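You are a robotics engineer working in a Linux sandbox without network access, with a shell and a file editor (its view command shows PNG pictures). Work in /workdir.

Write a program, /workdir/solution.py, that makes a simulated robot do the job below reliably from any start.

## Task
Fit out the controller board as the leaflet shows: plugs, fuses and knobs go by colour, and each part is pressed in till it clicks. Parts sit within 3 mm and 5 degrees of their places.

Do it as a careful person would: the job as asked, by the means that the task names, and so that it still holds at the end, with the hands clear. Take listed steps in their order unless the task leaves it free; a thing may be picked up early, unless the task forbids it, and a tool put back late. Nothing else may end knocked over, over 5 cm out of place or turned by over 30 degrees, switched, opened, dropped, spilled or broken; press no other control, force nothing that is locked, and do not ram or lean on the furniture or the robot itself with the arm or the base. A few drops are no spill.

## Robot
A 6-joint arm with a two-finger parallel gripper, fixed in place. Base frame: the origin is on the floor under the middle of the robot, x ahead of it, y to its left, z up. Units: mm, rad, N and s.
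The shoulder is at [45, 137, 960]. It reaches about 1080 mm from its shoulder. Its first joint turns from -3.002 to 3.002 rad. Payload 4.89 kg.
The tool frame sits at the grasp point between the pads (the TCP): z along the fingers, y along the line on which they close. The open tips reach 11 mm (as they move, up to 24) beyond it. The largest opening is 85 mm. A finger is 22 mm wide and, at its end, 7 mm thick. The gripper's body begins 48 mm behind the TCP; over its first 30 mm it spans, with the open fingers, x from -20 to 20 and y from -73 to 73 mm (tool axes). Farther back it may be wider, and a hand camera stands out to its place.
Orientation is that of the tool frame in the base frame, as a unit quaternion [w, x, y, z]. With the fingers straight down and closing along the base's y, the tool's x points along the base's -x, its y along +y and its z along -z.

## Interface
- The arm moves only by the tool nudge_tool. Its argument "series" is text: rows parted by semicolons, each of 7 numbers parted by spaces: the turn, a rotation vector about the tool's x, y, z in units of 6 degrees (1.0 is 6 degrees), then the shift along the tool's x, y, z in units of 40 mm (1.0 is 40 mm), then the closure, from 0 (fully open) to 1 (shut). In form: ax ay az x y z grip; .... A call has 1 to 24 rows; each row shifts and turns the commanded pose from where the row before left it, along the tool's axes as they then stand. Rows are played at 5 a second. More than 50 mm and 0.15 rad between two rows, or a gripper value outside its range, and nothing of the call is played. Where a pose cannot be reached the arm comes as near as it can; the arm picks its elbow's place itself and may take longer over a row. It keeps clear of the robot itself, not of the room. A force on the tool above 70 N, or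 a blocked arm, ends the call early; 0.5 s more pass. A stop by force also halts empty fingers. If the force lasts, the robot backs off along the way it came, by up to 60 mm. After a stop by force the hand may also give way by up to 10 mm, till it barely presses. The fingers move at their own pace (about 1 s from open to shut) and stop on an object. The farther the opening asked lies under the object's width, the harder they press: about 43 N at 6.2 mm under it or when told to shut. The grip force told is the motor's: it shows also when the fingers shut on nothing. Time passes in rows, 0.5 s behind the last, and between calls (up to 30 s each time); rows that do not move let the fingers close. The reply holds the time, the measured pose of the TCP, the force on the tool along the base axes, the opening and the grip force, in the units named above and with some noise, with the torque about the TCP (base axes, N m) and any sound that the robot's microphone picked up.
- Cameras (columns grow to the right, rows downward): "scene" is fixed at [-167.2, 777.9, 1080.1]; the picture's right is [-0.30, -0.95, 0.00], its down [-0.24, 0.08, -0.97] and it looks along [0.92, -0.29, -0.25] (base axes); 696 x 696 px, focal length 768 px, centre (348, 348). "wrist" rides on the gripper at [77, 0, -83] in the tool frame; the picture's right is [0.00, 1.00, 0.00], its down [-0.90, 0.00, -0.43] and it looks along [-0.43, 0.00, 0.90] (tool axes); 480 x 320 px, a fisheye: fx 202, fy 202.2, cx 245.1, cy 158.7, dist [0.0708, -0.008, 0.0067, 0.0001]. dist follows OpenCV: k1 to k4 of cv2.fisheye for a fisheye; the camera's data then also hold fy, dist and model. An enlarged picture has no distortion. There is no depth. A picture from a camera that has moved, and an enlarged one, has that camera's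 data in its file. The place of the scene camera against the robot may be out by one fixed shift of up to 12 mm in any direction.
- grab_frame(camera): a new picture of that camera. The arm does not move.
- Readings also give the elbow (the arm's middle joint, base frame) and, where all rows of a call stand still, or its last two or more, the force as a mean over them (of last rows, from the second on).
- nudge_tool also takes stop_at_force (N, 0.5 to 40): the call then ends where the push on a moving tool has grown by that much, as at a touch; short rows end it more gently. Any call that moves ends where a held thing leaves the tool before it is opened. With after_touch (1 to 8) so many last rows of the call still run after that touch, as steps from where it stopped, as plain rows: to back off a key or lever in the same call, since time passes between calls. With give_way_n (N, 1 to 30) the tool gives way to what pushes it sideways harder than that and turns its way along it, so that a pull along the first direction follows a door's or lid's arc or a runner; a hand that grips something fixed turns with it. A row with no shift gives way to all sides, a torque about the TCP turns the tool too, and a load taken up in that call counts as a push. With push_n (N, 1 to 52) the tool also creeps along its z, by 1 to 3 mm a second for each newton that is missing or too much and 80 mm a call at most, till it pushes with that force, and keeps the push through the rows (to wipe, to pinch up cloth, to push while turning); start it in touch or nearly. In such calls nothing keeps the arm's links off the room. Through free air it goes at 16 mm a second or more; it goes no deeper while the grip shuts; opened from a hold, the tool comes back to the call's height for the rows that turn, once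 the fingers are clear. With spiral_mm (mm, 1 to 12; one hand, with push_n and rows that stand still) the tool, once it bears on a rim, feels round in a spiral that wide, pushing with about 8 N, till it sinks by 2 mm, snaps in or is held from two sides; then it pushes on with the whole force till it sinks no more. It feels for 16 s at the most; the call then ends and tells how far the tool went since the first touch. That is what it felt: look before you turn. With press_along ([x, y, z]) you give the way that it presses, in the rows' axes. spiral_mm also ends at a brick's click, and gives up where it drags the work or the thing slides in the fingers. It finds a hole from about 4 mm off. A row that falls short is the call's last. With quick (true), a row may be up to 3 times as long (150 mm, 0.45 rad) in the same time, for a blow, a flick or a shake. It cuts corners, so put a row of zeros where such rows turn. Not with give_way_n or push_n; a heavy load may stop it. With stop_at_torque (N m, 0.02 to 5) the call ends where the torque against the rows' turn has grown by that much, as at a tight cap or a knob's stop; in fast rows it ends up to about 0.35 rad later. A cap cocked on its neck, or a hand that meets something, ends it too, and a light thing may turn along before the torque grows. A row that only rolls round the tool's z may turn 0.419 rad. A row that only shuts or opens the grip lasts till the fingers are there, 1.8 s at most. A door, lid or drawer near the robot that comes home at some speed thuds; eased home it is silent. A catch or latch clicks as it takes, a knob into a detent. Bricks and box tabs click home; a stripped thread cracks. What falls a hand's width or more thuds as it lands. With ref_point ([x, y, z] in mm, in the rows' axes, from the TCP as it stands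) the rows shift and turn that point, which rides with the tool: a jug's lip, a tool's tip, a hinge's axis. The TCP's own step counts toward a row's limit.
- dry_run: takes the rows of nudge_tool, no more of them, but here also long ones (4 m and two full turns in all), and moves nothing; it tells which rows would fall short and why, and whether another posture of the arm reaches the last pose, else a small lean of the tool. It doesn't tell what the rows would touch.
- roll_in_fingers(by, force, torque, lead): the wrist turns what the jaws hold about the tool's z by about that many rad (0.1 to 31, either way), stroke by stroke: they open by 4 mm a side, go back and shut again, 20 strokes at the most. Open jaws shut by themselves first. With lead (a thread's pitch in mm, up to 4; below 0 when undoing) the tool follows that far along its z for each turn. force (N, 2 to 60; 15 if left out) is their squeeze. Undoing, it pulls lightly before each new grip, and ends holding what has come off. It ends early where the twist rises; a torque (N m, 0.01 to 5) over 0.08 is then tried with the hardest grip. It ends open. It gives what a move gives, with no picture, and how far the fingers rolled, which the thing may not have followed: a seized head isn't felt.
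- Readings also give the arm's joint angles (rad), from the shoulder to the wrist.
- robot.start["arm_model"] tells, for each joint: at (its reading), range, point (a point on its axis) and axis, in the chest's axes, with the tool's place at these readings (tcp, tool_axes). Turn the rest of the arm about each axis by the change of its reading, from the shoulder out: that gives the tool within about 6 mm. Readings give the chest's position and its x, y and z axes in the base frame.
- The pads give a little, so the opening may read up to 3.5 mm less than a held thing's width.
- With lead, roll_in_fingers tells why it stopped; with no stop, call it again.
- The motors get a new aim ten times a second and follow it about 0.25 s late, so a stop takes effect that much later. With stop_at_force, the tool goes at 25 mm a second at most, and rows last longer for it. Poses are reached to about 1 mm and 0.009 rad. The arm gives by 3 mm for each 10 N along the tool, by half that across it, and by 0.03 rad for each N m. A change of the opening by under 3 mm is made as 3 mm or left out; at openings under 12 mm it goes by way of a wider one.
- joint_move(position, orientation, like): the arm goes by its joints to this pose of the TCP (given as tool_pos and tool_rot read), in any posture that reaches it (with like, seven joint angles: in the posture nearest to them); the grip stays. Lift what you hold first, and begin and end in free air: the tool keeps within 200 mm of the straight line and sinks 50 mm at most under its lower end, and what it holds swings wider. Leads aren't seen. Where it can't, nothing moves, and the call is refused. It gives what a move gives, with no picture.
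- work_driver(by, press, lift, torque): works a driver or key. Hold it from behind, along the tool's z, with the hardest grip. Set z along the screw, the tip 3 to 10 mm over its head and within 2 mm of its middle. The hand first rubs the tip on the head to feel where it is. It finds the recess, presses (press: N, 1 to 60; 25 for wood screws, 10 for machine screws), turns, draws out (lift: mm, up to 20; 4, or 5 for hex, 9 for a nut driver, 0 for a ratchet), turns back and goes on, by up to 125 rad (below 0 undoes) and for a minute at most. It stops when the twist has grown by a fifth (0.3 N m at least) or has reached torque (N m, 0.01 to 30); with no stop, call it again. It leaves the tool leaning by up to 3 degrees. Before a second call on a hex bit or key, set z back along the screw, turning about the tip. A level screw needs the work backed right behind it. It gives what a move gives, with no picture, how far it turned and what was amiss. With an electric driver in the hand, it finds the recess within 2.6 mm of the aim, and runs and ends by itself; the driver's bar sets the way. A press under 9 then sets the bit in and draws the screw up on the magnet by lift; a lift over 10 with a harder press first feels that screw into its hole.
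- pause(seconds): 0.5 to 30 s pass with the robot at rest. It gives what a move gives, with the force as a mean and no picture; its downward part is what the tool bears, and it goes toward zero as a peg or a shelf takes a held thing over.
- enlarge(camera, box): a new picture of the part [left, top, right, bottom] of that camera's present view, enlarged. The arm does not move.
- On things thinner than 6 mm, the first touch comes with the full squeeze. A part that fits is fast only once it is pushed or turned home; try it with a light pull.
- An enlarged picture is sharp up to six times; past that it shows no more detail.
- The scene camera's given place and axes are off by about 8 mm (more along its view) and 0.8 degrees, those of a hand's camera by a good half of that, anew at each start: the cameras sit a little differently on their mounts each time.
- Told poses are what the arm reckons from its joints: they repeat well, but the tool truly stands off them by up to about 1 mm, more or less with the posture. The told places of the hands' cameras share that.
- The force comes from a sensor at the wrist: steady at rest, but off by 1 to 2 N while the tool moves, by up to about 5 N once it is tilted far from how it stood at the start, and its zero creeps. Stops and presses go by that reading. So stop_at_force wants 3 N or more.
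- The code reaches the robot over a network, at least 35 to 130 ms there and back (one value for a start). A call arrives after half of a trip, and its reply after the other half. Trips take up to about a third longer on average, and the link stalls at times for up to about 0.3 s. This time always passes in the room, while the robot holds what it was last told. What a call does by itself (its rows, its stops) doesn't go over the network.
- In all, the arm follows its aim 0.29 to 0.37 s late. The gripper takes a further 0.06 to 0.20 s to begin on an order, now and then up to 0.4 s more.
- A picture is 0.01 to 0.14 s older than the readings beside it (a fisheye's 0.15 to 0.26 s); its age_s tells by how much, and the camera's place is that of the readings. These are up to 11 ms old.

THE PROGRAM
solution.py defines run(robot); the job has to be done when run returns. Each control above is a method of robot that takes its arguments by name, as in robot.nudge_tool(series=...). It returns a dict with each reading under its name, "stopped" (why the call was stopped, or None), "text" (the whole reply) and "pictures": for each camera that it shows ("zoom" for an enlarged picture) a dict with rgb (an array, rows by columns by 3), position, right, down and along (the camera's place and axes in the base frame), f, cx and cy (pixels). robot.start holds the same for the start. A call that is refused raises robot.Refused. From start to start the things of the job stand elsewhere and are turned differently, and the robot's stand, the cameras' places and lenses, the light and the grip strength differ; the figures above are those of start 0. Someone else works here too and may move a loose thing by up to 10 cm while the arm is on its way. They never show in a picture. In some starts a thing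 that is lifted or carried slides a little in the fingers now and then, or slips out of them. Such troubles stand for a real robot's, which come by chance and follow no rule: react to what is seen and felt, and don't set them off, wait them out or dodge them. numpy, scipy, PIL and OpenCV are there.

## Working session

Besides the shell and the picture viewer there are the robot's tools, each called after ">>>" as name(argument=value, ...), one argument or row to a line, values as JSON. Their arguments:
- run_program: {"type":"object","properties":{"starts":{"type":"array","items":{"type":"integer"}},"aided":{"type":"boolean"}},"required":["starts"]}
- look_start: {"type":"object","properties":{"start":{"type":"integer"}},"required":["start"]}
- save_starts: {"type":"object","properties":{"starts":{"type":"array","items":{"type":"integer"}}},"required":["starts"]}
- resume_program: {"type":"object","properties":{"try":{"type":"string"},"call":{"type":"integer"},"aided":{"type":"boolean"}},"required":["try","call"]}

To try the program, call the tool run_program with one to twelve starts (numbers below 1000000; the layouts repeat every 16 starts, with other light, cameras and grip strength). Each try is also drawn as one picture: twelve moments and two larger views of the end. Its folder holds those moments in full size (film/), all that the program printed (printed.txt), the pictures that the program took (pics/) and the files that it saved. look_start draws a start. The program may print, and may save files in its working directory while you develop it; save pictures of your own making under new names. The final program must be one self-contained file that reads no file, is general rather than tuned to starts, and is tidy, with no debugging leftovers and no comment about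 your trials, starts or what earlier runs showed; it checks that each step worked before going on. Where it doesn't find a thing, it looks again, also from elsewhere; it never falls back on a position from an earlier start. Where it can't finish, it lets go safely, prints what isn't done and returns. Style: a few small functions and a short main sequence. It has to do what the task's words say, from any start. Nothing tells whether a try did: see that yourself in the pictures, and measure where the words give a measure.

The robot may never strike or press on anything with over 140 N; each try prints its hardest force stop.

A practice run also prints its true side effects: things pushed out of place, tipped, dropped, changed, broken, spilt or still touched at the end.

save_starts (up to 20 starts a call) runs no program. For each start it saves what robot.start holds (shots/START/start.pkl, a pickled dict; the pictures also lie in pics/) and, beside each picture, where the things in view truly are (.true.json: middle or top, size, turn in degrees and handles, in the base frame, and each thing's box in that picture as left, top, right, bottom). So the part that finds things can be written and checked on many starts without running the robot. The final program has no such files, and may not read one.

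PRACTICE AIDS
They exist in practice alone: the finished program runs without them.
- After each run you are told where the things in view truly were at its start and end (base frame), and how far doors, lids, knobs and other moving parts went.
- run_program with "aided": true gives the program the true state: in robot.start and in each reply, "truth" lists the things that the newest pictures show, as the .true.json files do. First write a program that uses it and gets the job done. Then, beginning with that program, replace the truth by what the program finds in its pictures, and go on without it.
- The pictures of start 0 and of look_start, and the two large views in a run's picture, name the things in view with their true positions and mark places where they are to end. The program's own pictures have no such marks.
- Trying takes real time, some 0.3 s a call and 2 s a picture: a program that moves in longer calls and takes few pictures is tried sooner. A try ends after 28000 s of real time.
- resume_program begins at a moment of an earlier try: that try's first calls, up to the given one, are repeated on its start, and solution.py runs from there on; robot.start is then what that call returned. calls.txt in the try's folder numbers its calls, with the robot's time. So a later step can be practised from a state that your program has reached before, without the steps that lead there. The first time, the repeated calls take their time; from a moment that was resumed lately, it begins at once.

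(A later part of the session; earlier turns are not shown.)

>>> run_program(
  starts=[0],
)

```text
start 0: the program ran to its end; ended at 2 s after 12 calls; force stops 0; side effects: none; picture: runs/003_start0/film.png
truly, at the start (base frame, mm): green terminal plug middle [547.0, 813.0, 758.0], turned 94.0 degrees; orange terminal plug middle [562.0, 752.0, 763.0], turned -30.0 degrees; blue terminal plug middle [641.0, 721.0, 758.0], turned -62.0 degrees; grey terminal plug middle [625.0, 665.0, 768.0], turned -45.0 degrees; white relay middle [457.0, 608.0, 764.0], turned 94.0 degrees; white relay middle [505.0, 645.0, 764.0], turned 175.0 degrees; white relay middle [692.0, 678.0, 758.0], turned -96.0 degrees; red fuse middle [479.0, 566.0, 753.0], turned -141.0 degrees; blue fuse middle [505.0, 559.0, 759.0], turned 27.0 degrees; yellow fuse middle [360.0, 672.0, 753.0], turned 120.0 degrees; plug-in transformer middle [642.0, 392.0, 765.0], turned 66.0 degrees; purple driver card middle [817.0, 404.0, 763.0], turned 48.0 degrees; purple driver card middle [886.0, 277.0, 763.0], turned 94.0 degrees; red knob middle [846.0, 247.0, 764.0], turned -31.0 degrees; white knob middle [757.0, 355.0, 764.0], turned -45.0 degrees; blue knob middle [794.0, 242.0, 758.0], turned 23.0 degrees
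truly, at the end (base frame, mm): green terminal plug middle [547.0, 813.0, 758.0], turned 94.0 degrees; orange terminal plug middle [562.0, 752.0, 763.0], turned -30.0 degrees; blue terminal plug middle [641.0, 721.0, 758.0], turned -62.0 degrees; grey terminal plug middle [625.0, 665.0, 768.0], turned -45.0 degrees; white relay middle [457.0, 608.0, 764.0], turned 94.0 degrees; white relay middle [505.0, 645.0, 764.0], turned 175.0 degrees; white relay middle [692.0, 678.0, 758.0], turned -96.0 degrees; red fuse middle [479.0, 566.0, 753.0], turned -141.0 degrees; blue fuse middle [505.0, 559.0, 759.0], turned 27.0 degrees; yellow fuse middle [360.0, 672.0, 753.0], turned 120.0 degrees; plug-in transformer middle [642.0, 392.0, 765.0], turned 66.0 degrees; purple driver card middle [817.0, 404.0, 763.0], turned 48.0 degrees; purple driver card middle [886.0, 277.0, 763.0], turned 94.0 degrees; red knob middle [846.0, 247.0, 764.0], turned -31.0 degrees; white knob middle [757.0, 355.0, 764.0], turned -45.0 degrees; blue knob middle [794.0, 242.0, 758.0], turned 23.0 degrees
long': array([ 0.9221, -0.2916, -0.2543]), 'f': 4456.1, 'cx': 1264.4, 'cy': 452.4, 'age_s': 0.09, 'rgb': (696, 696, 3)}
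[220, 260, 340, 380] {'position': array([-167.2,  777.9, 1080.1]), 'right': array([-0.3015, -0.9535,  0.    ]), 'down': array([-0.2424,  0.0767, -0.9671]), 'along': array([ 0.9221, -0.2916, -0.2543]), 'f': 4456.1, 'cx': 742.4, 'cy': 510.4, 'age_s': 0.094, 'rgb': (696, 696, 3)}
[160, 330, 280, 450] {'position': array([-167.2,  777.9, 1080.1]), 'right': array([-0.3015, -0.9535,  0.    ]), 'down': array([-0.2424,  0.0767, -0.9671]), 'along': array([ 0.9221, -0.2916, -0.2543]), 'f': 4456.1, 'cx': 1090.4, 'cy': 104.4, 'age_s': 0.087, 'rgb': (696, 696, 3)}
[260, 290, 380, 410] {'position': array([-167.2,  777.9, 1080.1]), 'right': array([-0.3015, -0.9535,  0.    ]), 'down': array([-0.2424,  0.0767, -0.9671]), 'along': array([ 0.9221, -0.2916, -0.2543]), 'f': 4456.1, 'cx': 510.4, 'cy': 336.4, 'age_s': 0.081, 'rgb': (696, 696, 3)}
[220, 340, 440, 500] {'position': array([-167.2,  777.9, 1080.1]), 'right': array([-0.3015, -0.9535,  0.    ]), 'down': array([-0.2424,  0.0767, -0.9671]), 'along': array([ 0.9221, -0.2916, -0.2543]), 'f': 2430.6, 'cx': 404.9, 'cy': 120.2, 'age_s': 0.087, 'rgb': (696, 696, 3)}
[60, 410, 260, 570] {'position': array([-167.2,  777.9, 1080.1]), 'right': array([-0.3015, -0.9535,  0.    ]), 'down': array([-0.2424,  0.0767, -0.9671]), 'along': array([ 0.9221, -0.2916, -0.2543]), 'f': 2673.7, 'cx': 1002.2, 'cy': -146.2, 'age_s': 0.081, 'rgb': (696, 696, 3)}
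[200, 440, 380, 600] {'position': array([-167.2,  777.9, 1080.1]), 'right': array([-0.3015, -0.9535,  0.    ]), 'down': array([-0.2424,  0.0767, -0.9671]), 'along': array([ 0.9221, -0.2916, -0.2543]), 'f': 2970.8, 'cx': 572.3, 'cy': -317.1, 'age_s': 0.098, 'rgb': (696, 696, 3)}
[350, 330, 510, 450] {'position': array([-167.2,  777.9, 1080.1]), 'right': array([-0.3015, -0.9535,  0.    ]), 'down': array([-0.2424,  0.0767, -0.9671]), 'along': array([ 0.9221, -0.2916, -0.2543]), 'f': 3342.1, 'cx': -8.7, 'cy': 165.3, 'age_s': 0.101, 'rgb': (696, 696, 3)}
4.35 times; it has an f, cx and cy of its own
{'position': array([ 520.5,  192.7, 1099.6]), 'right': array([ 9.e-04,  1.e+00, -3.e-04]), 'down': array([ 9.030e-01, -8.000e-04,  4.299e-01]), 'along': array([ 4.299e-01, -6.000e-04, -9.030e-01]), 'f': 181.3, 'cx': 91.0, 'cy': 388.7, 'age_s': 0.198, 'rgb': (480, 480, 3)}
dict_keys(['stopped', 'text', '0.90 times; it has an f, cx and cy of its own', 'pictures'])
['Refused', 'start']
```

```bash
cd /workdir; ls -R runs/003_start0; cat runs/003_start0/calls.txt; cat runs/003_start0/printed.txt | tail -8
```

```text
runs/003_start0:
calls.txt
film
film.png
pics
printed.txt
solution.py

runs/003_start0/film:
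00_0s.png
01_0s.png
02_0s.png
03_0s.png
04_0s.png
05_0s.png
06_2s.png
07_2s.png
08_2s.png
09_2s.png
10_2s.png
11_2s.png

runs/003_start0/pics:
000_scene.json
000_scene.png
000_wrist.json
000_wrist.png
001_zoom.json
001_zoom.png
002_zoom.json
002_zoom.png
003_zoom.json
003_zoom.png
004_zoom.json
004_zoom.png
005_zoom.json
005_zoom.png
006_zoom.json
006_zoom.png
007_zoom.json
007_zoom.png
008_zoom.json
008_zoom.png
009_zoom.json
009_zoom.png
010_zoom.json
010_zoom.png
011_zoom.json
011_zoom.png
012_zoom.json
012_zoom.png
1 0.1 s enlarge
2 0.2 s enlarge
3 0.4 s enlarge
4 0.6 s enlarge
5 0.8 s enlarge
6 0.9 s enlarge
7 1.1 s enlarge
8 1.2 s enlarge
9 1.4 s enlarge
10 1.6 s enlarge
11 1.7 s enlarge
12 1.9 s enlarge
[220, 340, 440, 500] {'position': array([-167.2,  777.9, 1080.1]), 'right': array([-0.3015, -0.9535,  0.    ]), 'down': array([-0.2424,  0.0767, -0.9671]), 'along': array([ 0.9221, -0.2916, -0.2543]), 'f': 2430.6, 'cx': 404.9, 'cy': 120.2, 'age_s': 0.087, 'rgb': (696, 696, 3)}
[60, 410, 260, 570] {'position': array([-167.2,  777.9, 1080.1]), 'right': array([-0.3015, -0.9535,  0.    ]), 'down': array([-0.2424,  0.0767, -0.9671]), 'along': array([ 0.9221, -0.2916, -0.2543]), 'f': 2673.7, 'cx': 1002.2, 'cy': -146.2, 'age_s': 0.081, 'rgb': (696, 696, 3)}
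[200, 440, 380, 600] {'position': array([-167.2,  777.9, 1080.1]), 'right': array([-0.3015, -0.9535,  0.    ]), 'down': array([-0.2424,  0.0767, -0.9671]), 'along': array([ 0.9221, -0.2916, -0.2543]), 'f': 2970.8, 'cx': 572.3, 'cy': -317.1, 'age_s': 0.098, 'rgb': (696, 696, 3)}
[350, 330, 510, 450] {'position': array([-167.2,  777.9, 1080.1]), 'right': array([-0.3015, -0.9535,  0.    ]), 'down': array([-0.2424,  0.0767, -0.9671]), 'along': array([ 0.9221, -0.2916, -0.2543]), 'f': 3342.1, 'cx': -8.7, 'cy': 165.3, 'age_s': 0.101, 'rgb': (696, 696, 3)}
4.35 times; it has an f, cx and cy of its own
{'position': array([ 520.5,  192.7, 1099.6]), 'right': array([ 9.e-04,  1.e+00, -3.e-04]), 'down': array([ 9.030e-01, -8.000e-04,  4.299e-01]), 'along': array([ 4.299e-01, -6.000e-04, -9.030e-01]), 'f': 181.3, 'cx': 91.0, 'cy': 388.7, 'age_s': 0.198, 'rgb': (480, 480, 3)}
dict_keys(['stopped', 'text', '0.90 times; it has an f, cx and cy of its own', 'pictures'])
['Refused', 'start']
```

View /workdir/runs/003_start0/pics/001_zoom.png

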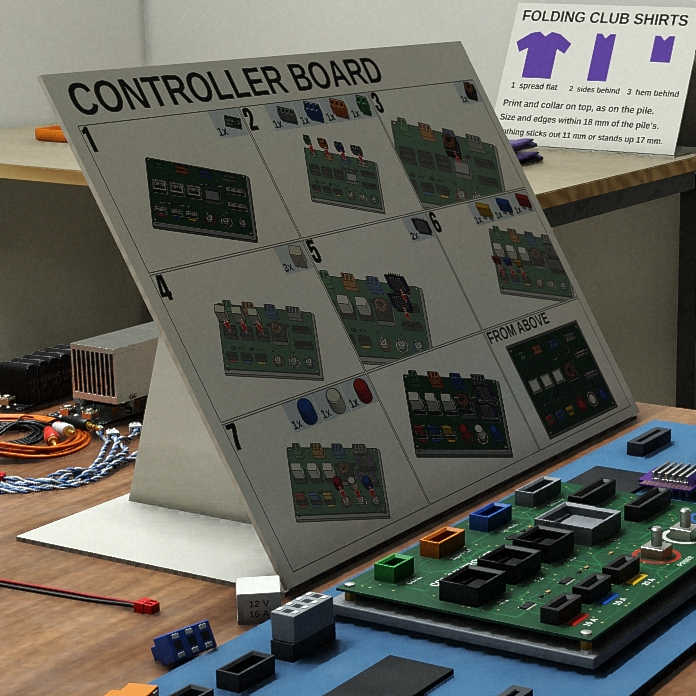

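View /workdir/runs/003_start0/pics/008_zoom.png

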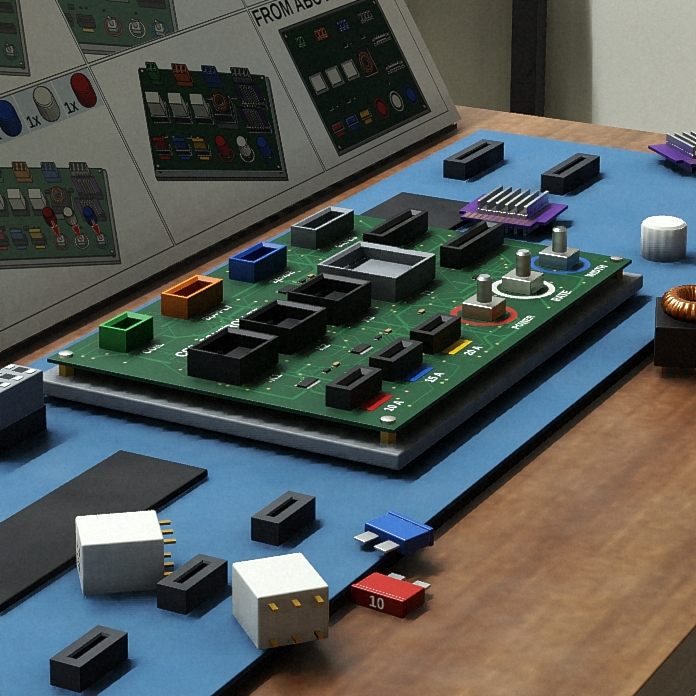

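View /workdir/runs/003_start0/pics/009_zoom.png

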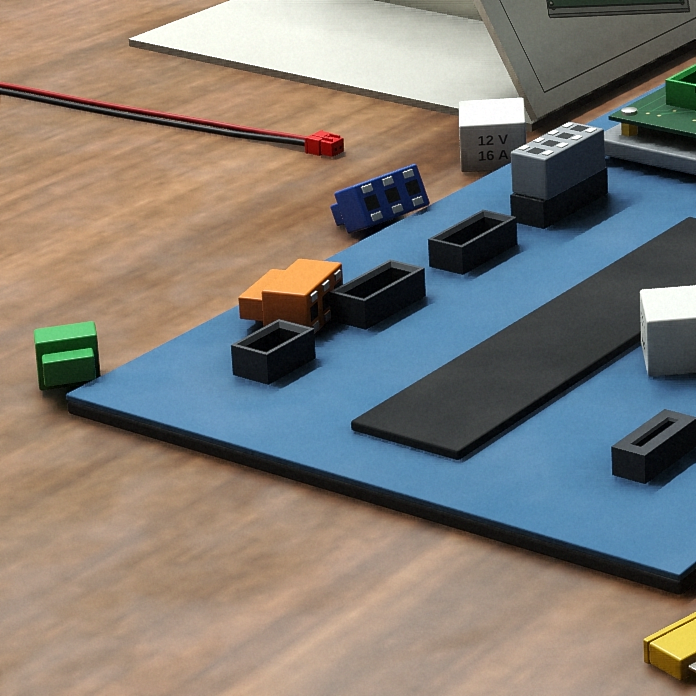

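View /workdir/runs/003_start0/pics/010_zoom.png

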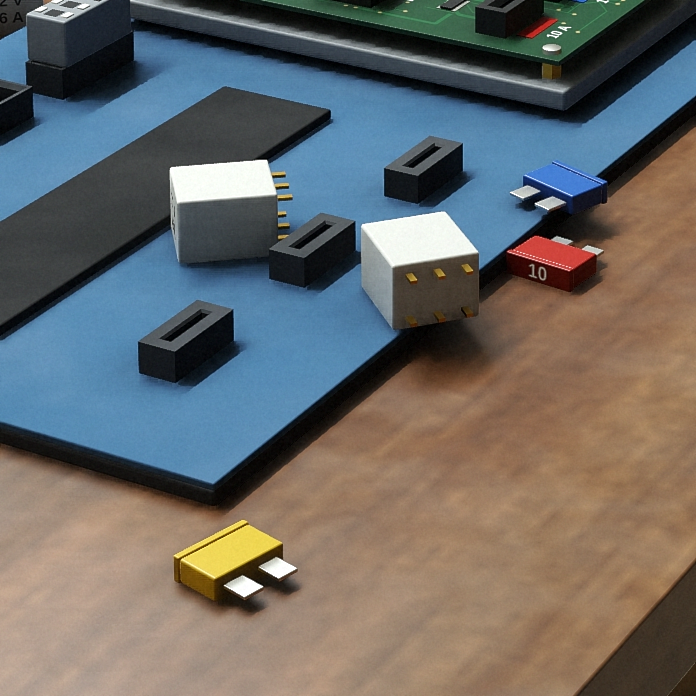

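View /workdir/runs/003_start0/pics/011_zoom.png

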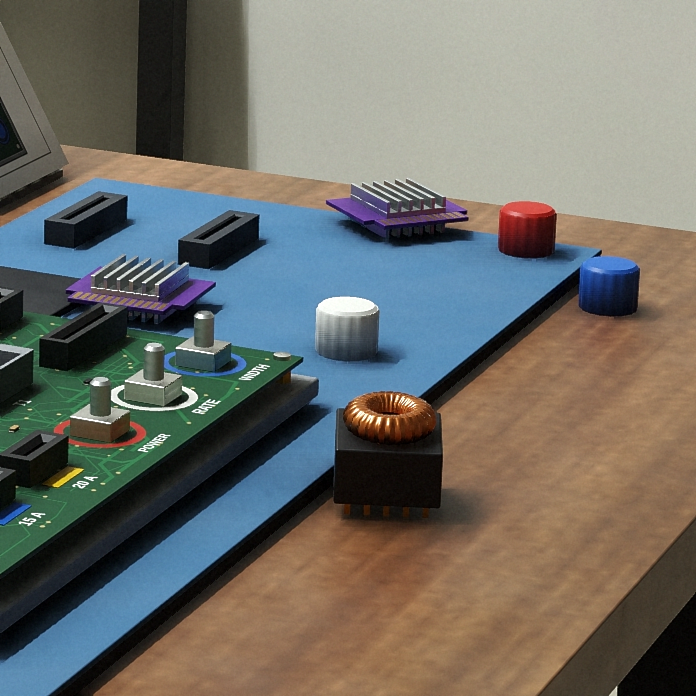

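View /workdir/runs/003_start0/film.png

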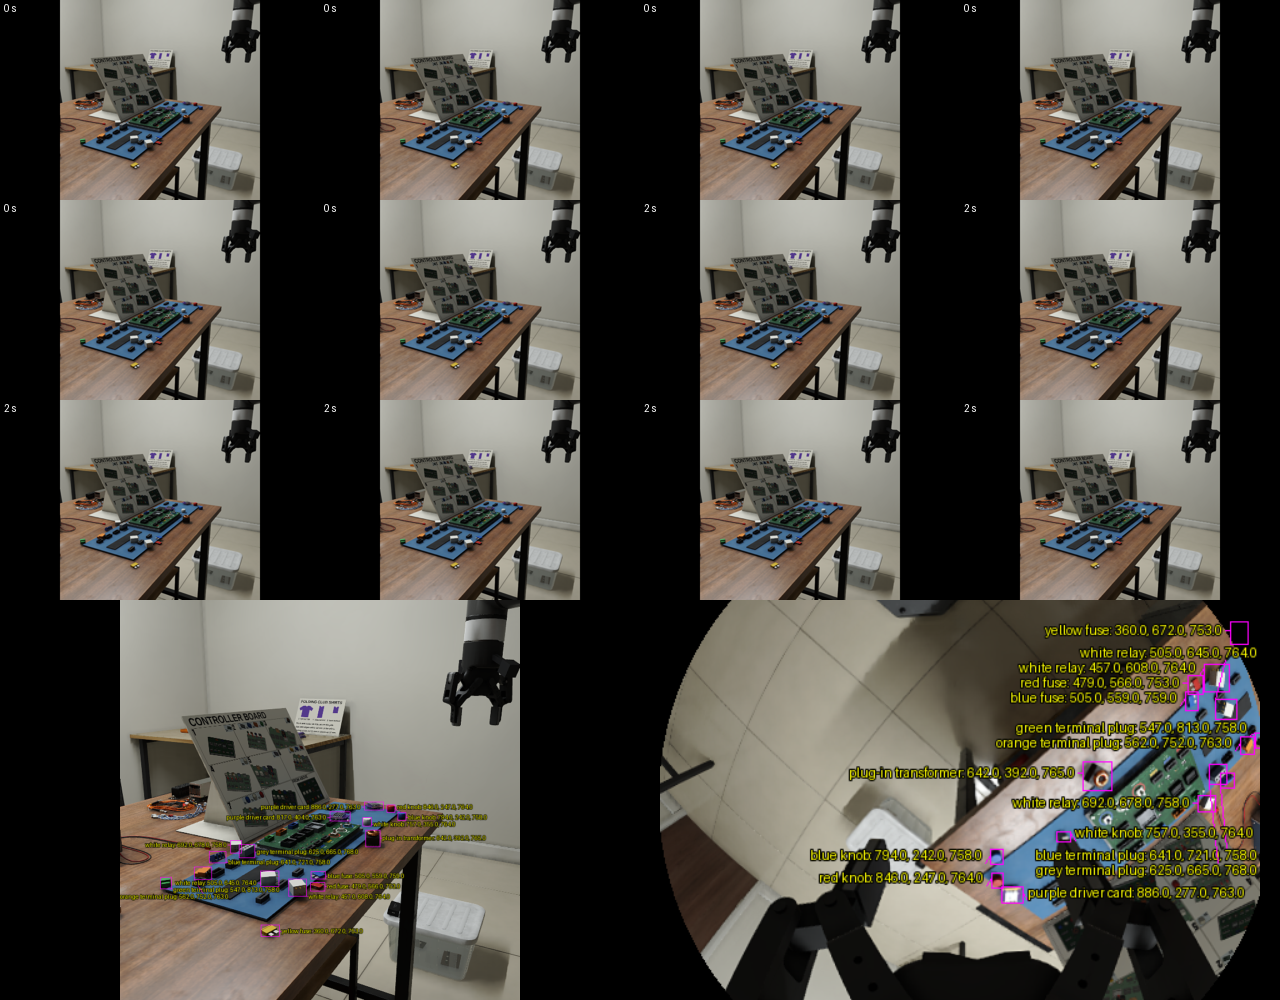

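```bash
mkdir -p /workdir/dev; cd /workdir; cat > dev/base.py <<'EOF'
import numpy as np, time, os, sys
from scipy.spatial.transform import Rotation as Rot
def quat2R(q): return Rot.from_quat([q[1],q[2],q[3],q[0]]).as_matrix()
def R2quat(R):
    q=Rot.from_matrix(R).as_quat(); return [float(q[3]),float(q[0]),float(q[1]),float(q[2])]
def Rz(a): return Rot.from_rotvec([0,0,a]).as_matrix()
def Ry(a): return Rot.from_rotvec([0,a,0]).as_matrix()
def Rx(a): return Rot.from_rotvec([a,0,0]).as_matrix()
DOWN=np.diag([-1.,1,-1])
CAM=np.array([77.,0,-83]); CAMR=np.array([[0,1,0],[-.903,0,-.43],[-.43,0,.903]]).T
def rows_to(p0,R0,p1,R1,grip,step=45,ang=0.14):
    rv=Rot.from_matrix(R0.T@R1).as_rotvec()
    n=max(1,int(np.ceil(np.linalg.norm(p1-p0)/step)),int(np.ceil(np.linalg.norm(rv)/ang)))
    rows=[]
    for i in range(n):
        R=R0@Rot.from_rotvec(rv*i/n).as_matrix()
        rows.append([*(rv/n/np.radians(6)),*(R.T@(p1-p0)/n/40),grip])
    return rows
def fmt(rows): return ";".join(" ".join(f"{v:.5f}" for v in r) for r in rows)
EOF
cat > solution.py <<'EOF'
import sys, os, time
print(os.getcwd(), os.path.exists('/workdir/dev/base.py'))
sys.path.insert(0,'/workdir/dev')
from base import *
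def run(robot):
    def jm(p,R):
        t=time.time()
        r=robot.joint_move(position=[float(v) for v in p],orientation=R2quat(R))
        print('JM',time.time()-t,r['text']); return r
    R=Rz(np.radians(45))@DOWN
    r=jm([660,480,960],R)
    t=time.time();r=robot.grab_frame(camera="wrist"); print(time.time()-t, r['text'])
    t=time.time();r=robot.nudge_tool(series="0 0 0 0 0 0.5 0; 0 0 0 0 0 0.5 0"); print(time.time()-t,r['text'],list(r['pictures']))
    print({k:v for k,v in r.items() if k not in('pictures','text')})
    for box in ([120,0,360,240],[120,120,320,320],[200,60,300,160],[205,120,285,200]):
        t=time.time();r=robot.enlarge(camera="wrist",box=box); print(time.time()-t,r['text'],{k:(v if k!='rgb' else v.shape) for k,v in r['pictures']['zoom'].items()})
    print(robot.dry_run(series="0 0 0 0 0 0.5 0; 0 0 0 30 0 0.5 0"))
EOF
```

```text
(no output)
```

>>> run_program(
  starts=[0],
)

```text
start 0: the program ran to its end; ended at 4 s after 8 calls; force stops 0; side effects: none; picture: runs/004_start0/film.png
truly, at the start (base frame, mm): green terminal plug middle [547.0, 813.0, 758.0], turned 94.0 degrees; orange terminal plug middle [562.0, 752.0, 763.0], turned -30.0 degrees; blue terminal plug middle [641.0, 721.0, 758.0], turned -62.0 degrees; grey terminal plug middle [625.0, 665.0, 768.0], turned -45.0 degrees; white relay middle [457.0, 608.0, 764.0], turned 94.0 degrees; white relay middle [505.0, 645.0, 764.0], turned 175.0 degrees; white relay middle [692.0, 678.0, 758.0], turned -96.0 degrees; red fuse middle [479.0, 566.0, 753.0], turned -141.0 degrees; blue fuse middle [505.0, 559.0, 759.0], turned 27.0 degrees; yellow fuse middle [360.0, 672.0, 753.0], turned 120.0 degrees; plug-in transformer middle [642.0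, 392.0, 765.0], turned 66.0 degrees; purple driver card middle [817.0, 404.0, 763.0], turned 48.0 degrees; purple driver card middle [886.0, 277.0, 763.0], turned 94.0 degrees; red knob middle [846.0, 247.0, 764.0], turned -31.0 degrees; white knob middle [757.0, 355.0, 764.0], turned -45.0 degrees; blue knob middle [794.0, 242.0, 758.0], turned 23.0 degrees
truly, at the end (base frame, mm): green terminal plug middle [547.0, 813.0, 758.0], turned 94.0 degrees; orange terminal plug middle [562.0, 752.0, 763.0], turned -30.0 degrees; blue terminal plug middle [641.0, 721.0, 758.0], turned -62.0 degrees; grey terminal plug middle [625.0, 665.0, 768.0], turned -45.0 degrees; white relay middle [457.0, 608.0, 764.0], turned 94.0 degrees; white relay middle [505.0, 645.0, 764.0], turned 175.0 degrees; white relay middle [692.0, 678.0, 758.0], turned -96.0 degrees; red fuse middle [479.0, 566.0, 753.0], turned -141.0 degrees; blue fuse middle [505.0, 559.0, 759.0], turned 27.0 degrees; yellow fuse middle [360.0, 672.0, 753.0], turned 120.0 degrees; plug-in transformer middle [642.0, 392.0, 765.0], turned 66.0 degrees; purple driver card middle [817.0, 404.0, 763.0], turned 48.0 degrees; purple driver card middle [886.0, 277.0, 763.0], turned 94.0 degrees; red knob middle [846.0, 247.0, 764.0], turned -31.0 degrees; white knob middle [757.0, 355.0, 764.0], turned -45.0 degrees; blue knob middle [794.0, 242.0, 758.0], turned 23.0 degrees
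726, 0.0, 1.148, 1.874, 1.573, -0.281]
elbow: [304.0, 140.9, 1278.0]
joints allow a turn about the tool's z of: [3.316, -2.618]
chest position: [-0.0, 0.0, 960.0]
chest axes: [[1.0, 0.0, 0.0], [0.0, 1.0, 0.0], [0.0, 0.0, 1.0]] []
{'stopped': None, 'time_s': 2.9, 'tool_pos': [659.9, 480.1, 919.6], 'tool_rot': [0.001, -0.38, 0.925, 0.0], 'wrist_force': [-0.2, 0.4, 0.5], 'wrist_torque': [-0.06, -0.02, 0.01], 'gripper_width': 85.2, 'finger_force': 0.0, 'joint angles': [0.501, 0.726, 0.0, 1.148, 1.874, 1.573, -0.281], 'elbow': [304.0, 140.9, 1278.0], "joints allow a turn about the tool's z of": [3.316, -2.618], 'chest position': [-0.0, 0.0, 960.0], 'chest axes': [[1.0, 0.0, 0.0], [0.0, 1.0, 0.0], [0.0, 0.0, 1.0]]}
0.6511490345001221 1.47 times; it has an f, cx and cy of its own {'position': array([ 605.3,  425.5, 1003. ]), 'right': array([-0.7033,  0.7109, -0.0027]), 'down': array([0.6404, 0.6354, 0.4314]), 'along': array([ 0.3084,  0.3017, -0.9021]), 'f': 296.9, 'cx': 252.8, 'cy': 330.2, 'age_s': 0.206, 'rgb': (480, 480, 3)}
0.43500661849975586 1.79 times; it has an f, cx and cy of its own {'position': array([ 605.3,  425.5, 1003. ]), 'right': array([-0.7033,  0.7109, -0.0028]), 'down': array([0.6403, 0.6353, 0.4316]), 'along': array([ 0.3086,  0.3017, -0.902 ]), 'f': 361.5, 'cx': 310.2, 'cy': 78.8, 'age_s': 0.219, 'rgb': (480, 480, 3)}
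0.4639711380004883 4.41 times; it has an f, cx and cy of its own {'position': array([ 605.3,  425.5, 1003.1]), 'right': array([-0.7033,  0.7109, -0.0028]), 'down': array([0.6403, 0.6353, 0.4316]), 'along': array([ 0.3086,  0.3018, -0.902 ]), 'f': 890.3, 'cx': 215.4, 'cy': 474.0, 'age_s': 0.196, 'rgb': (480, 480, 3)}
0.4286072254180908 5.87 times; it has an f, cx and cy of its own {'position': array([ 605.3,  425.5, 1003.1]), 'right': array([-0.7033,  0.7109, -0.0028]), 'down': array([0.6403, 0.6353, 0.4317]), 'along': array([ 0.3087,  0.3018, -0.902 ]), 'f': 1185.0, 'cx': 240.6, 'cy': 232.1, 'age_s': 0.213, 'rgb': (480, 480, 3)}
{'stopped': None, 'text': "would fall short: row 2 (row 2: the arm would meet the robot's body; short by 626.0 mm and 0.0 rad; no clear posture reaches the last pose from here; it does with the tool turned by [-0.367, -0.367, 0.0] rad about the base axes)", 'would fall short': "row 2 (row 2: the arm would meet the robot's body; short by 626.0 mm and 0.0 rad; no clear posture reaches the last pose from here; it does with the tool turned by [-0.367, -0.367, 0.0] rad about the base axes)", 'pictures': {}}
```

```bash
cd /workdir; head -30 runs/004_start0/printed.txt; ls runs/004_start0/pics; cat > dev/mont.py <<'EOF'
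import sys,cv2,numpy as np
out=sys.argv[1]; cols=int(sys.argv[2]); fs=sys.argv[3:]
ims=[cv2.imread(f) for f in fs]
h=max(i.shape[0] for i in ims); w=max(i.shape[1] for i in ims)
rows=-(-len(ims)//cols)
M=np.zeros((rows*h,cols*w,3),np.uint8)
for k,i in enumerate(ims):
    y,x=k//cols*h,k%cols*w
    M[y:y+i.shape[0],x:x+i.shape[1]]=i
    cv2.putText(M,fs[k].split('/')[-1][:-4],(x+3,y+14),0,0.45,(0,255,255),1)
cv2.imwrite(out,M)
EOF
python3 dev/mont.py /tmp/m.png 3 runs/004_start0/pics/00[1-9]*.png
```

```text
/workdir/runs/004_start0 True
JM 0.6852402687072754 time_s: 1.6
tool_pos: [659.4, 480.5, 959.1]
tool_rot: [-0.001, -0.382, 0.924, -0.003]
wrist_force: [0.0, 0.3, 0.1]
wrist_torque: [-0.01, -0.02, 0.0]
gripper_width: 85.2
finger_force: 0.0
joint angles: [0.501, 0.702, 0.0, 1.086, 1.784, 1.576, -0.283]
elbow: [296.9, 138.0, 1285.1]
chest position: [-0.0, 0.1, 960.0]
chest axes: [[1.0, 0.0003, 0.0], [-0.0003, 1.0, -0.0001], [0.0, 0.0001, 1.0]]
0.8545458316802979 taken
0.5067219734191895 time_s: 2.9
tool_pos: [659.9, 480.1, 919.6]
tool_rot: [0.001, -0.38, 0.925, 0.0]
wrist_force: [-0.2, 0.4, 0.5]
wrist_torque: [-0.06, -0.02, 0.01]
gripper_width: 85.2
finger_force: 0.0
joint angles: [0.501, 0.726, 0.0, 1.148, 1.874, 1.573, -0.281]
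elbow: [304.0, 140.9, 1278.0]
joints allow a turn about the tool's z of: [3.316, -2.618]
chest position: [-0.0, 0.0, 960.0]
chest axes: [[1.0, 0.0, 0.0], [0.0, 1.0, 0.0], [0.0, 0.0, 1.0]] []
{'stopped': None, 'time_s': 2.9, 'tool_pos': [659.9, 480.1, 919.6], 'tool_rot': [0.001, -0.38, 0.925, 0.0], 'wrist_force': [-0.2, 0.4, 0.5], 'wrist_torque': [-0.06, -0.02, 0.01], 'gripper_width': 85.2, 'finger_force': 0.0, 'joint angles': [0.501, 0.726, 0.0, 1.148, 1.874, 1.573, -0.281], 'elbow': [304.0, 140.9, 1278.0], "joints allow a turn about the tool's z of": [3.316, -2.618], 'chest position': [-0.0, 0.0, 960.0], 'chest axes': [[1.0, 0.0, 0.0], [0.0, 1.0, 0.0], [0.0, 0.0, 1.0]]}
0.6511490345001221 1.47 times; it has an f, cx and cy of its own {'position': array([ 605.3,  425.5, 1003. ]), 'right': array([-0.7033,  0.7109, -0.0027]), 'down': array([0.6404, 0.6354, 0.4314]), 'along': array([ 0.3084,  0.3017, -0.9021]), 'f': 296.9, 'cx': 252.8, 'cy': 330.2, 'age_s': 0.206, 'rgb': (480, 480, 3)}
0.43500661849975586 1.79 times; it has an f, cx and cy of its own {'position': array([ 605.3,  425.5, 1003. ]), 'right': array([-0.7033,  0.7109, -0.0028]), 'down': array([0.6403, 0.6353, 0.4316]), 'along': array([ 0.3086,  0.3017, -0.902 ]), 'f': 361.5, 'cx': 310.2, 'cy': 78.8, 'age_s': 0.219, 'rgb': (480, 480, 3)}
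0.4639711380004883 4.41 times; it has an f, cx and cy of its own {'position': array([ 605.3,  425.5, 1003.1]), 'right': array([-0.7033,  0.7109, -0.0028]), 'down': array([0.6403, 0.6353, 0.4316]), 'along': array([ 0.3086,  0.3018, -0.902 ]), 'f': 890.3, 'cx': 215.4, 'cy': 474.0, 'age_s': 0.196, 'rgb': (480, 480, 3)}
0.4286072254180908 5.87 times; it has an f, cx and cy of its own {'position': array([ 605.3,  425.5, 1003.1]), 'right': array([-0.7033,  0.7109, -0.0028]), 'down': array([0.6403, 0.6353, 0.4317]), 'along': array([ 0.3087,  0.3018, -0.902 ]), 'f': 1185.0, 'cx': 240.6, 'cy': 232.1, 'age_s': 0.213, 'rgb': (480, 480, 3)}
000_scene.json
000_scene.png
000_wrist.json
000_wrist.png
002_wrist.json
002_wrist.png
004_zoom.json
004_zoom.png
005_zoom.json
005_zoom.png
006_zoom.json
006_zoom.png
007_zoom.json
007_zoom.png
```

View /tmp/m.png

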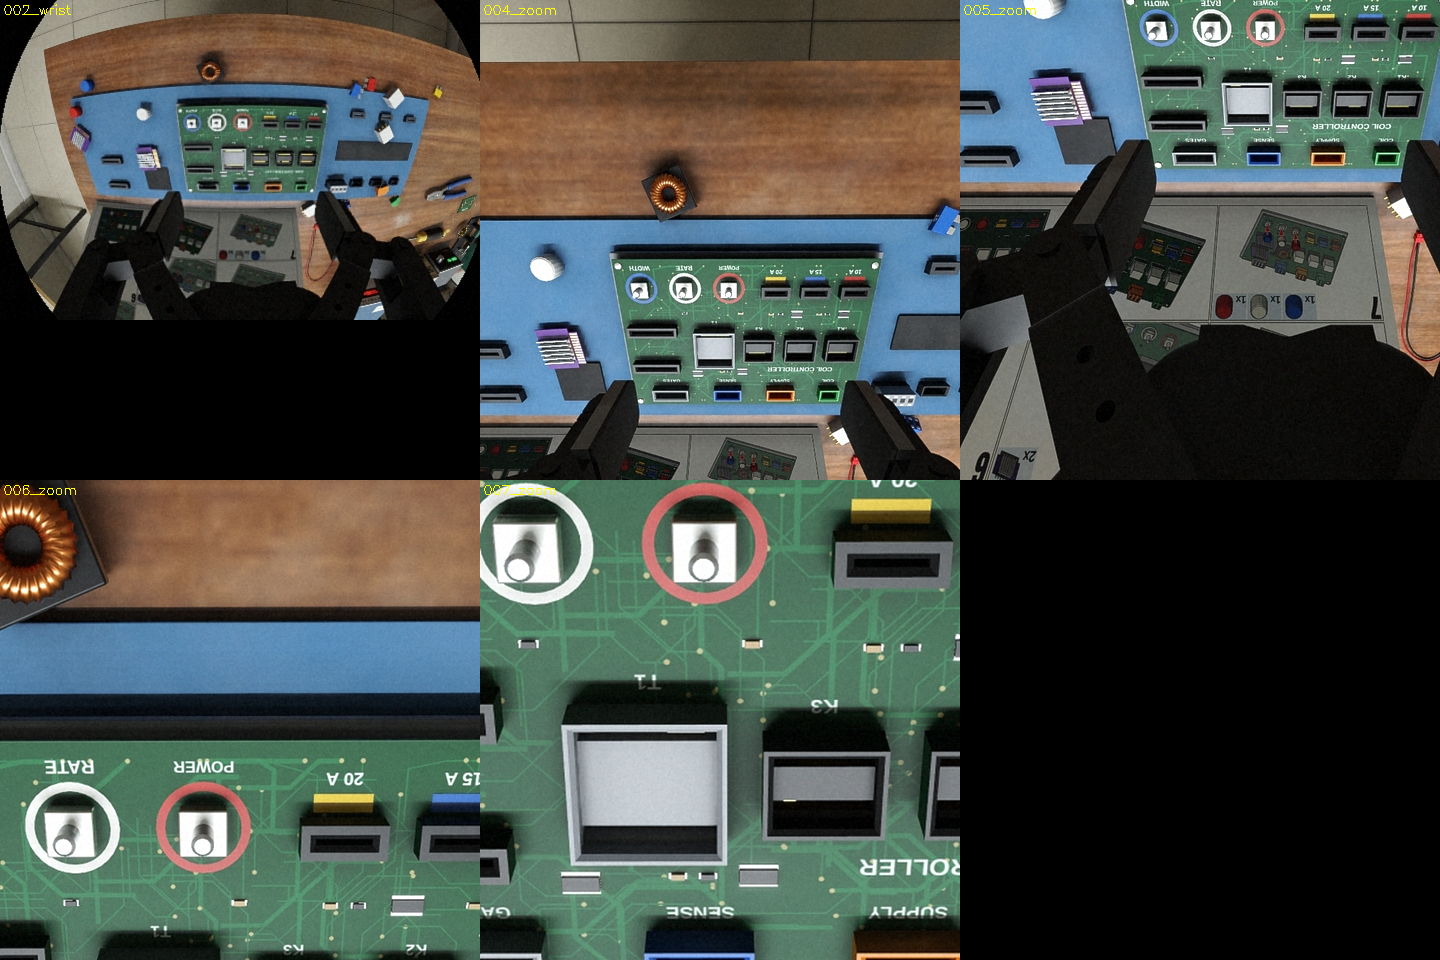

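```bash
cd /workdir; cat >> dev/base.py <<'EOF'
def fish_project(pic,P):
    d=np.atleast_2d(P)-pic['position']; x=d@pic['right']; y=d@pic['down']; z=d@pic['along']
    r=np.hypot(x,y)+1e-9; th=np.arctan2(r,z); k=pic['dist']
    td=th*(1+k[0]*th**2+k[1]*th**4+k[2]*th**6+k[3]*th**8)
    return np.c_[pic['cx']+pic['f']*td*x/r,pic['cy']+pic['fy']*td*y/r]
def tool_for_cam(target,dist,R):
    """tool position at which the camera looks straight at target from dist"""
    return np.array(target,float)-R@CAMR[:,2]*dist-R@CAM
EOF
cat > solution.py <<'EOF'
import sys, os, time
sys.path.insert(0,'/workdir/dev')
from base import *
def run(robot):
    def jm(p,R):
        r=robot.joint_move(position=[float(v) for v in p],orientation=R2quat(R)); print(r['tool_pos'],r['stopped']); robot.pause(seconds=0.5); return r
    R=Rz(np.radians(45))@DOWN
    jm([660,480,960],R)
    R2=Rz(np.radians(45))@Ry(np.radians(-35))@DOWN
    jm([660,480,980],R2)
    robot.grab_frame(camera="wrist")
    for y in (10,70,130):
      for x in (150,210,270):
        robot.enlarge(camera="wrist",box=[x,y,x+80,y+80])
    robot.enlarge(camera="wrist",box=[130,0,370,240])
EOF
python3 - <<'EOF'
import cv2,numpy as np
M=np.zeros((4*300,4*480,3),np.uint8)
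for s in range(16):
    im=cv2.imread(f'/workdir/shots/{s}/pics/000_scene.png')[330:630,20:500]
    M[s//4*300:s//4*300+300,s%4*480:s%4*480+480]=im
cv2.imwrite('/tmp/m.png',M)
EOF
```

```text
(no output)
```

>>> run_program(
  starts=[0],
)

```text
start 0: the program ran to its end; ended at 8 s after 15 calls; force stops 0; side effects: none; picture: runs/005_start0/film.png
truly, at the start (base frame, mm): green terminal plug middle [547.0, 813.0, 758.0], turned 94.0 degrees; orange terminal plug middle [562.0, 752.0, 763.0], turned -30.0 degrees; blue terminal plug middle [641.0, 721.0, 758.0], turned -62.0 degrees; grey terminal plug middle [625.0, 665.0, 768.0], turned -45.0 degrees; white relay middle [457.0, 608.0, 764.0], turned 94.0 degrees; white relay middle [505.0, 645.0, 764.0], turned 175.0 degrees; white relay middle [692.0, 678.0, 758.0], turned -96.0 degrees; red fuse middle [479.0, 566.0, 753.0], turned -141.0 degrees; blue fuse middle [505.0, 559.0, 759.0], turned 27.0 degrees; yellow fuse middle [360.0, 672.0, 753.0], turned 120.0 degrees; plug-in transformer middle [642.0, 392.0, 765.0], turned 66.0 degrees; purple driver card middle [817.0, 404.0, 763.0], turned 48.0 degrees; purple driver card middle [886.0, 277.0, 763.0], turned 94.0 degrees; red knob middle [846.0, 247.0, 764.0], turned -31.0 degrees; white knob middle [757.0, 355.0, 764.0], turned -45.0 degrees; blue knob middle [794.0, 242.0, 758.0], turned 23.0 degrees
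truly, at the end (base frame, mm): green terminal plug middle [547.0, 813.0, 758.0], turned 94.0 degrees; orange terminal plug middle [562.0, 752.0, 763.0], turned -30.0 degrees; blue terminal plug middle [641.0, 721.0, 758.0], turned -62.0 degrees; grey terminal plug middle [625.0, 665.0, 768.0], turned -45.0 degrees; white relay middle [457.0, 608.0, 764.0], turned 94.0 degrees; white relay middle [505.0, 645.0, 764.0], turned 175.0 degrees; white relay middle [692.0, 678.0, 758.0], turned -96.0 degrees; red fuse middle [479.0, 566.0, 753.0], turned -141.0 degrees; blue fuse middle [505.0, 559.0, 759.0], turned 27.0 degrees; yellow fuse middle [360.0, 672.0, 753.0], turned 120.0 degrees; plug-in transformer middle [642.0, 392.0, 765.0], turned 66.0 degrees; purple driver card middle [817.0, 404.0, 763.0], turned 48.0 degrees; purple driver card middle [886.0, 277.0, 763.0], turned 94.0 degrees; red knob middle [846.0, 247.0, 764.0], turned -31.0 degrees; white knob middle [757.0, 355.0, 764.0], turned -45.0 degrees; blue knob middle [794.0, 242.0, 758.0], turned 23.0 degrees
[659.4, 480.5, 959.1] None
[660.0, 479.8, 980.7] None
```

View /tmp/m.png

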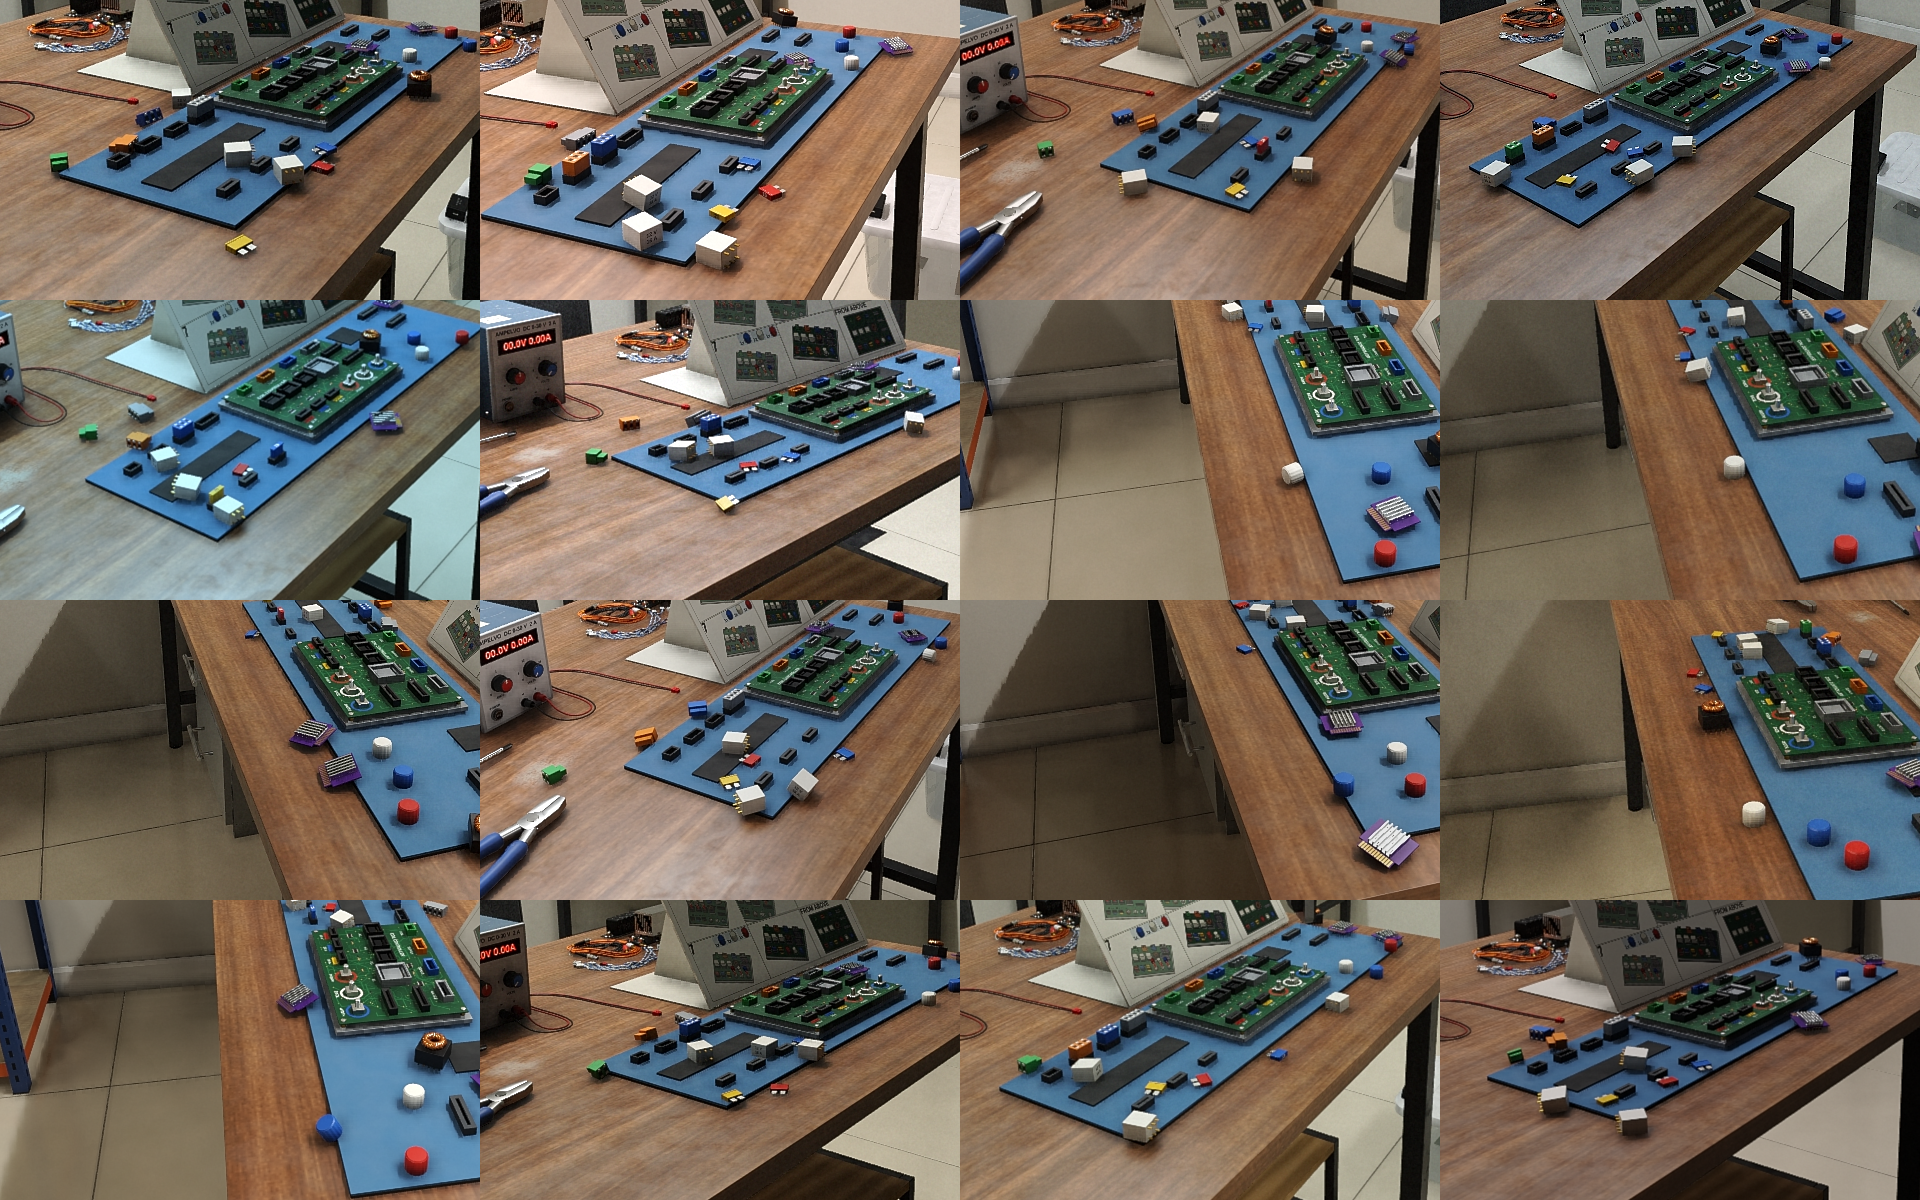

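```bash
cd /workdir; python3 - <<'EOF'
import cv2,glob,numpy as np
fs=sorted(glob.glob('runs/005_start0/pics/*zoom.png'))
ims=[cv2.imread(f) for f in fs[:9]]
M=np.vstack([np.hstack(ims[i*3:i*3+3]) for i in range(3)])
M=np.clip(M[::-1,::-1]*1.5,0,255).astype(np.uint8)
cv2.imwrite('/tmp/m.png',M)
cv2.imwrite('/tmp/m2.png',cv2.resize(cv2.imread(fs[9])[::-1,::-1],None,fx=2,fy=2))
EOF
```

```text
(no output)
```

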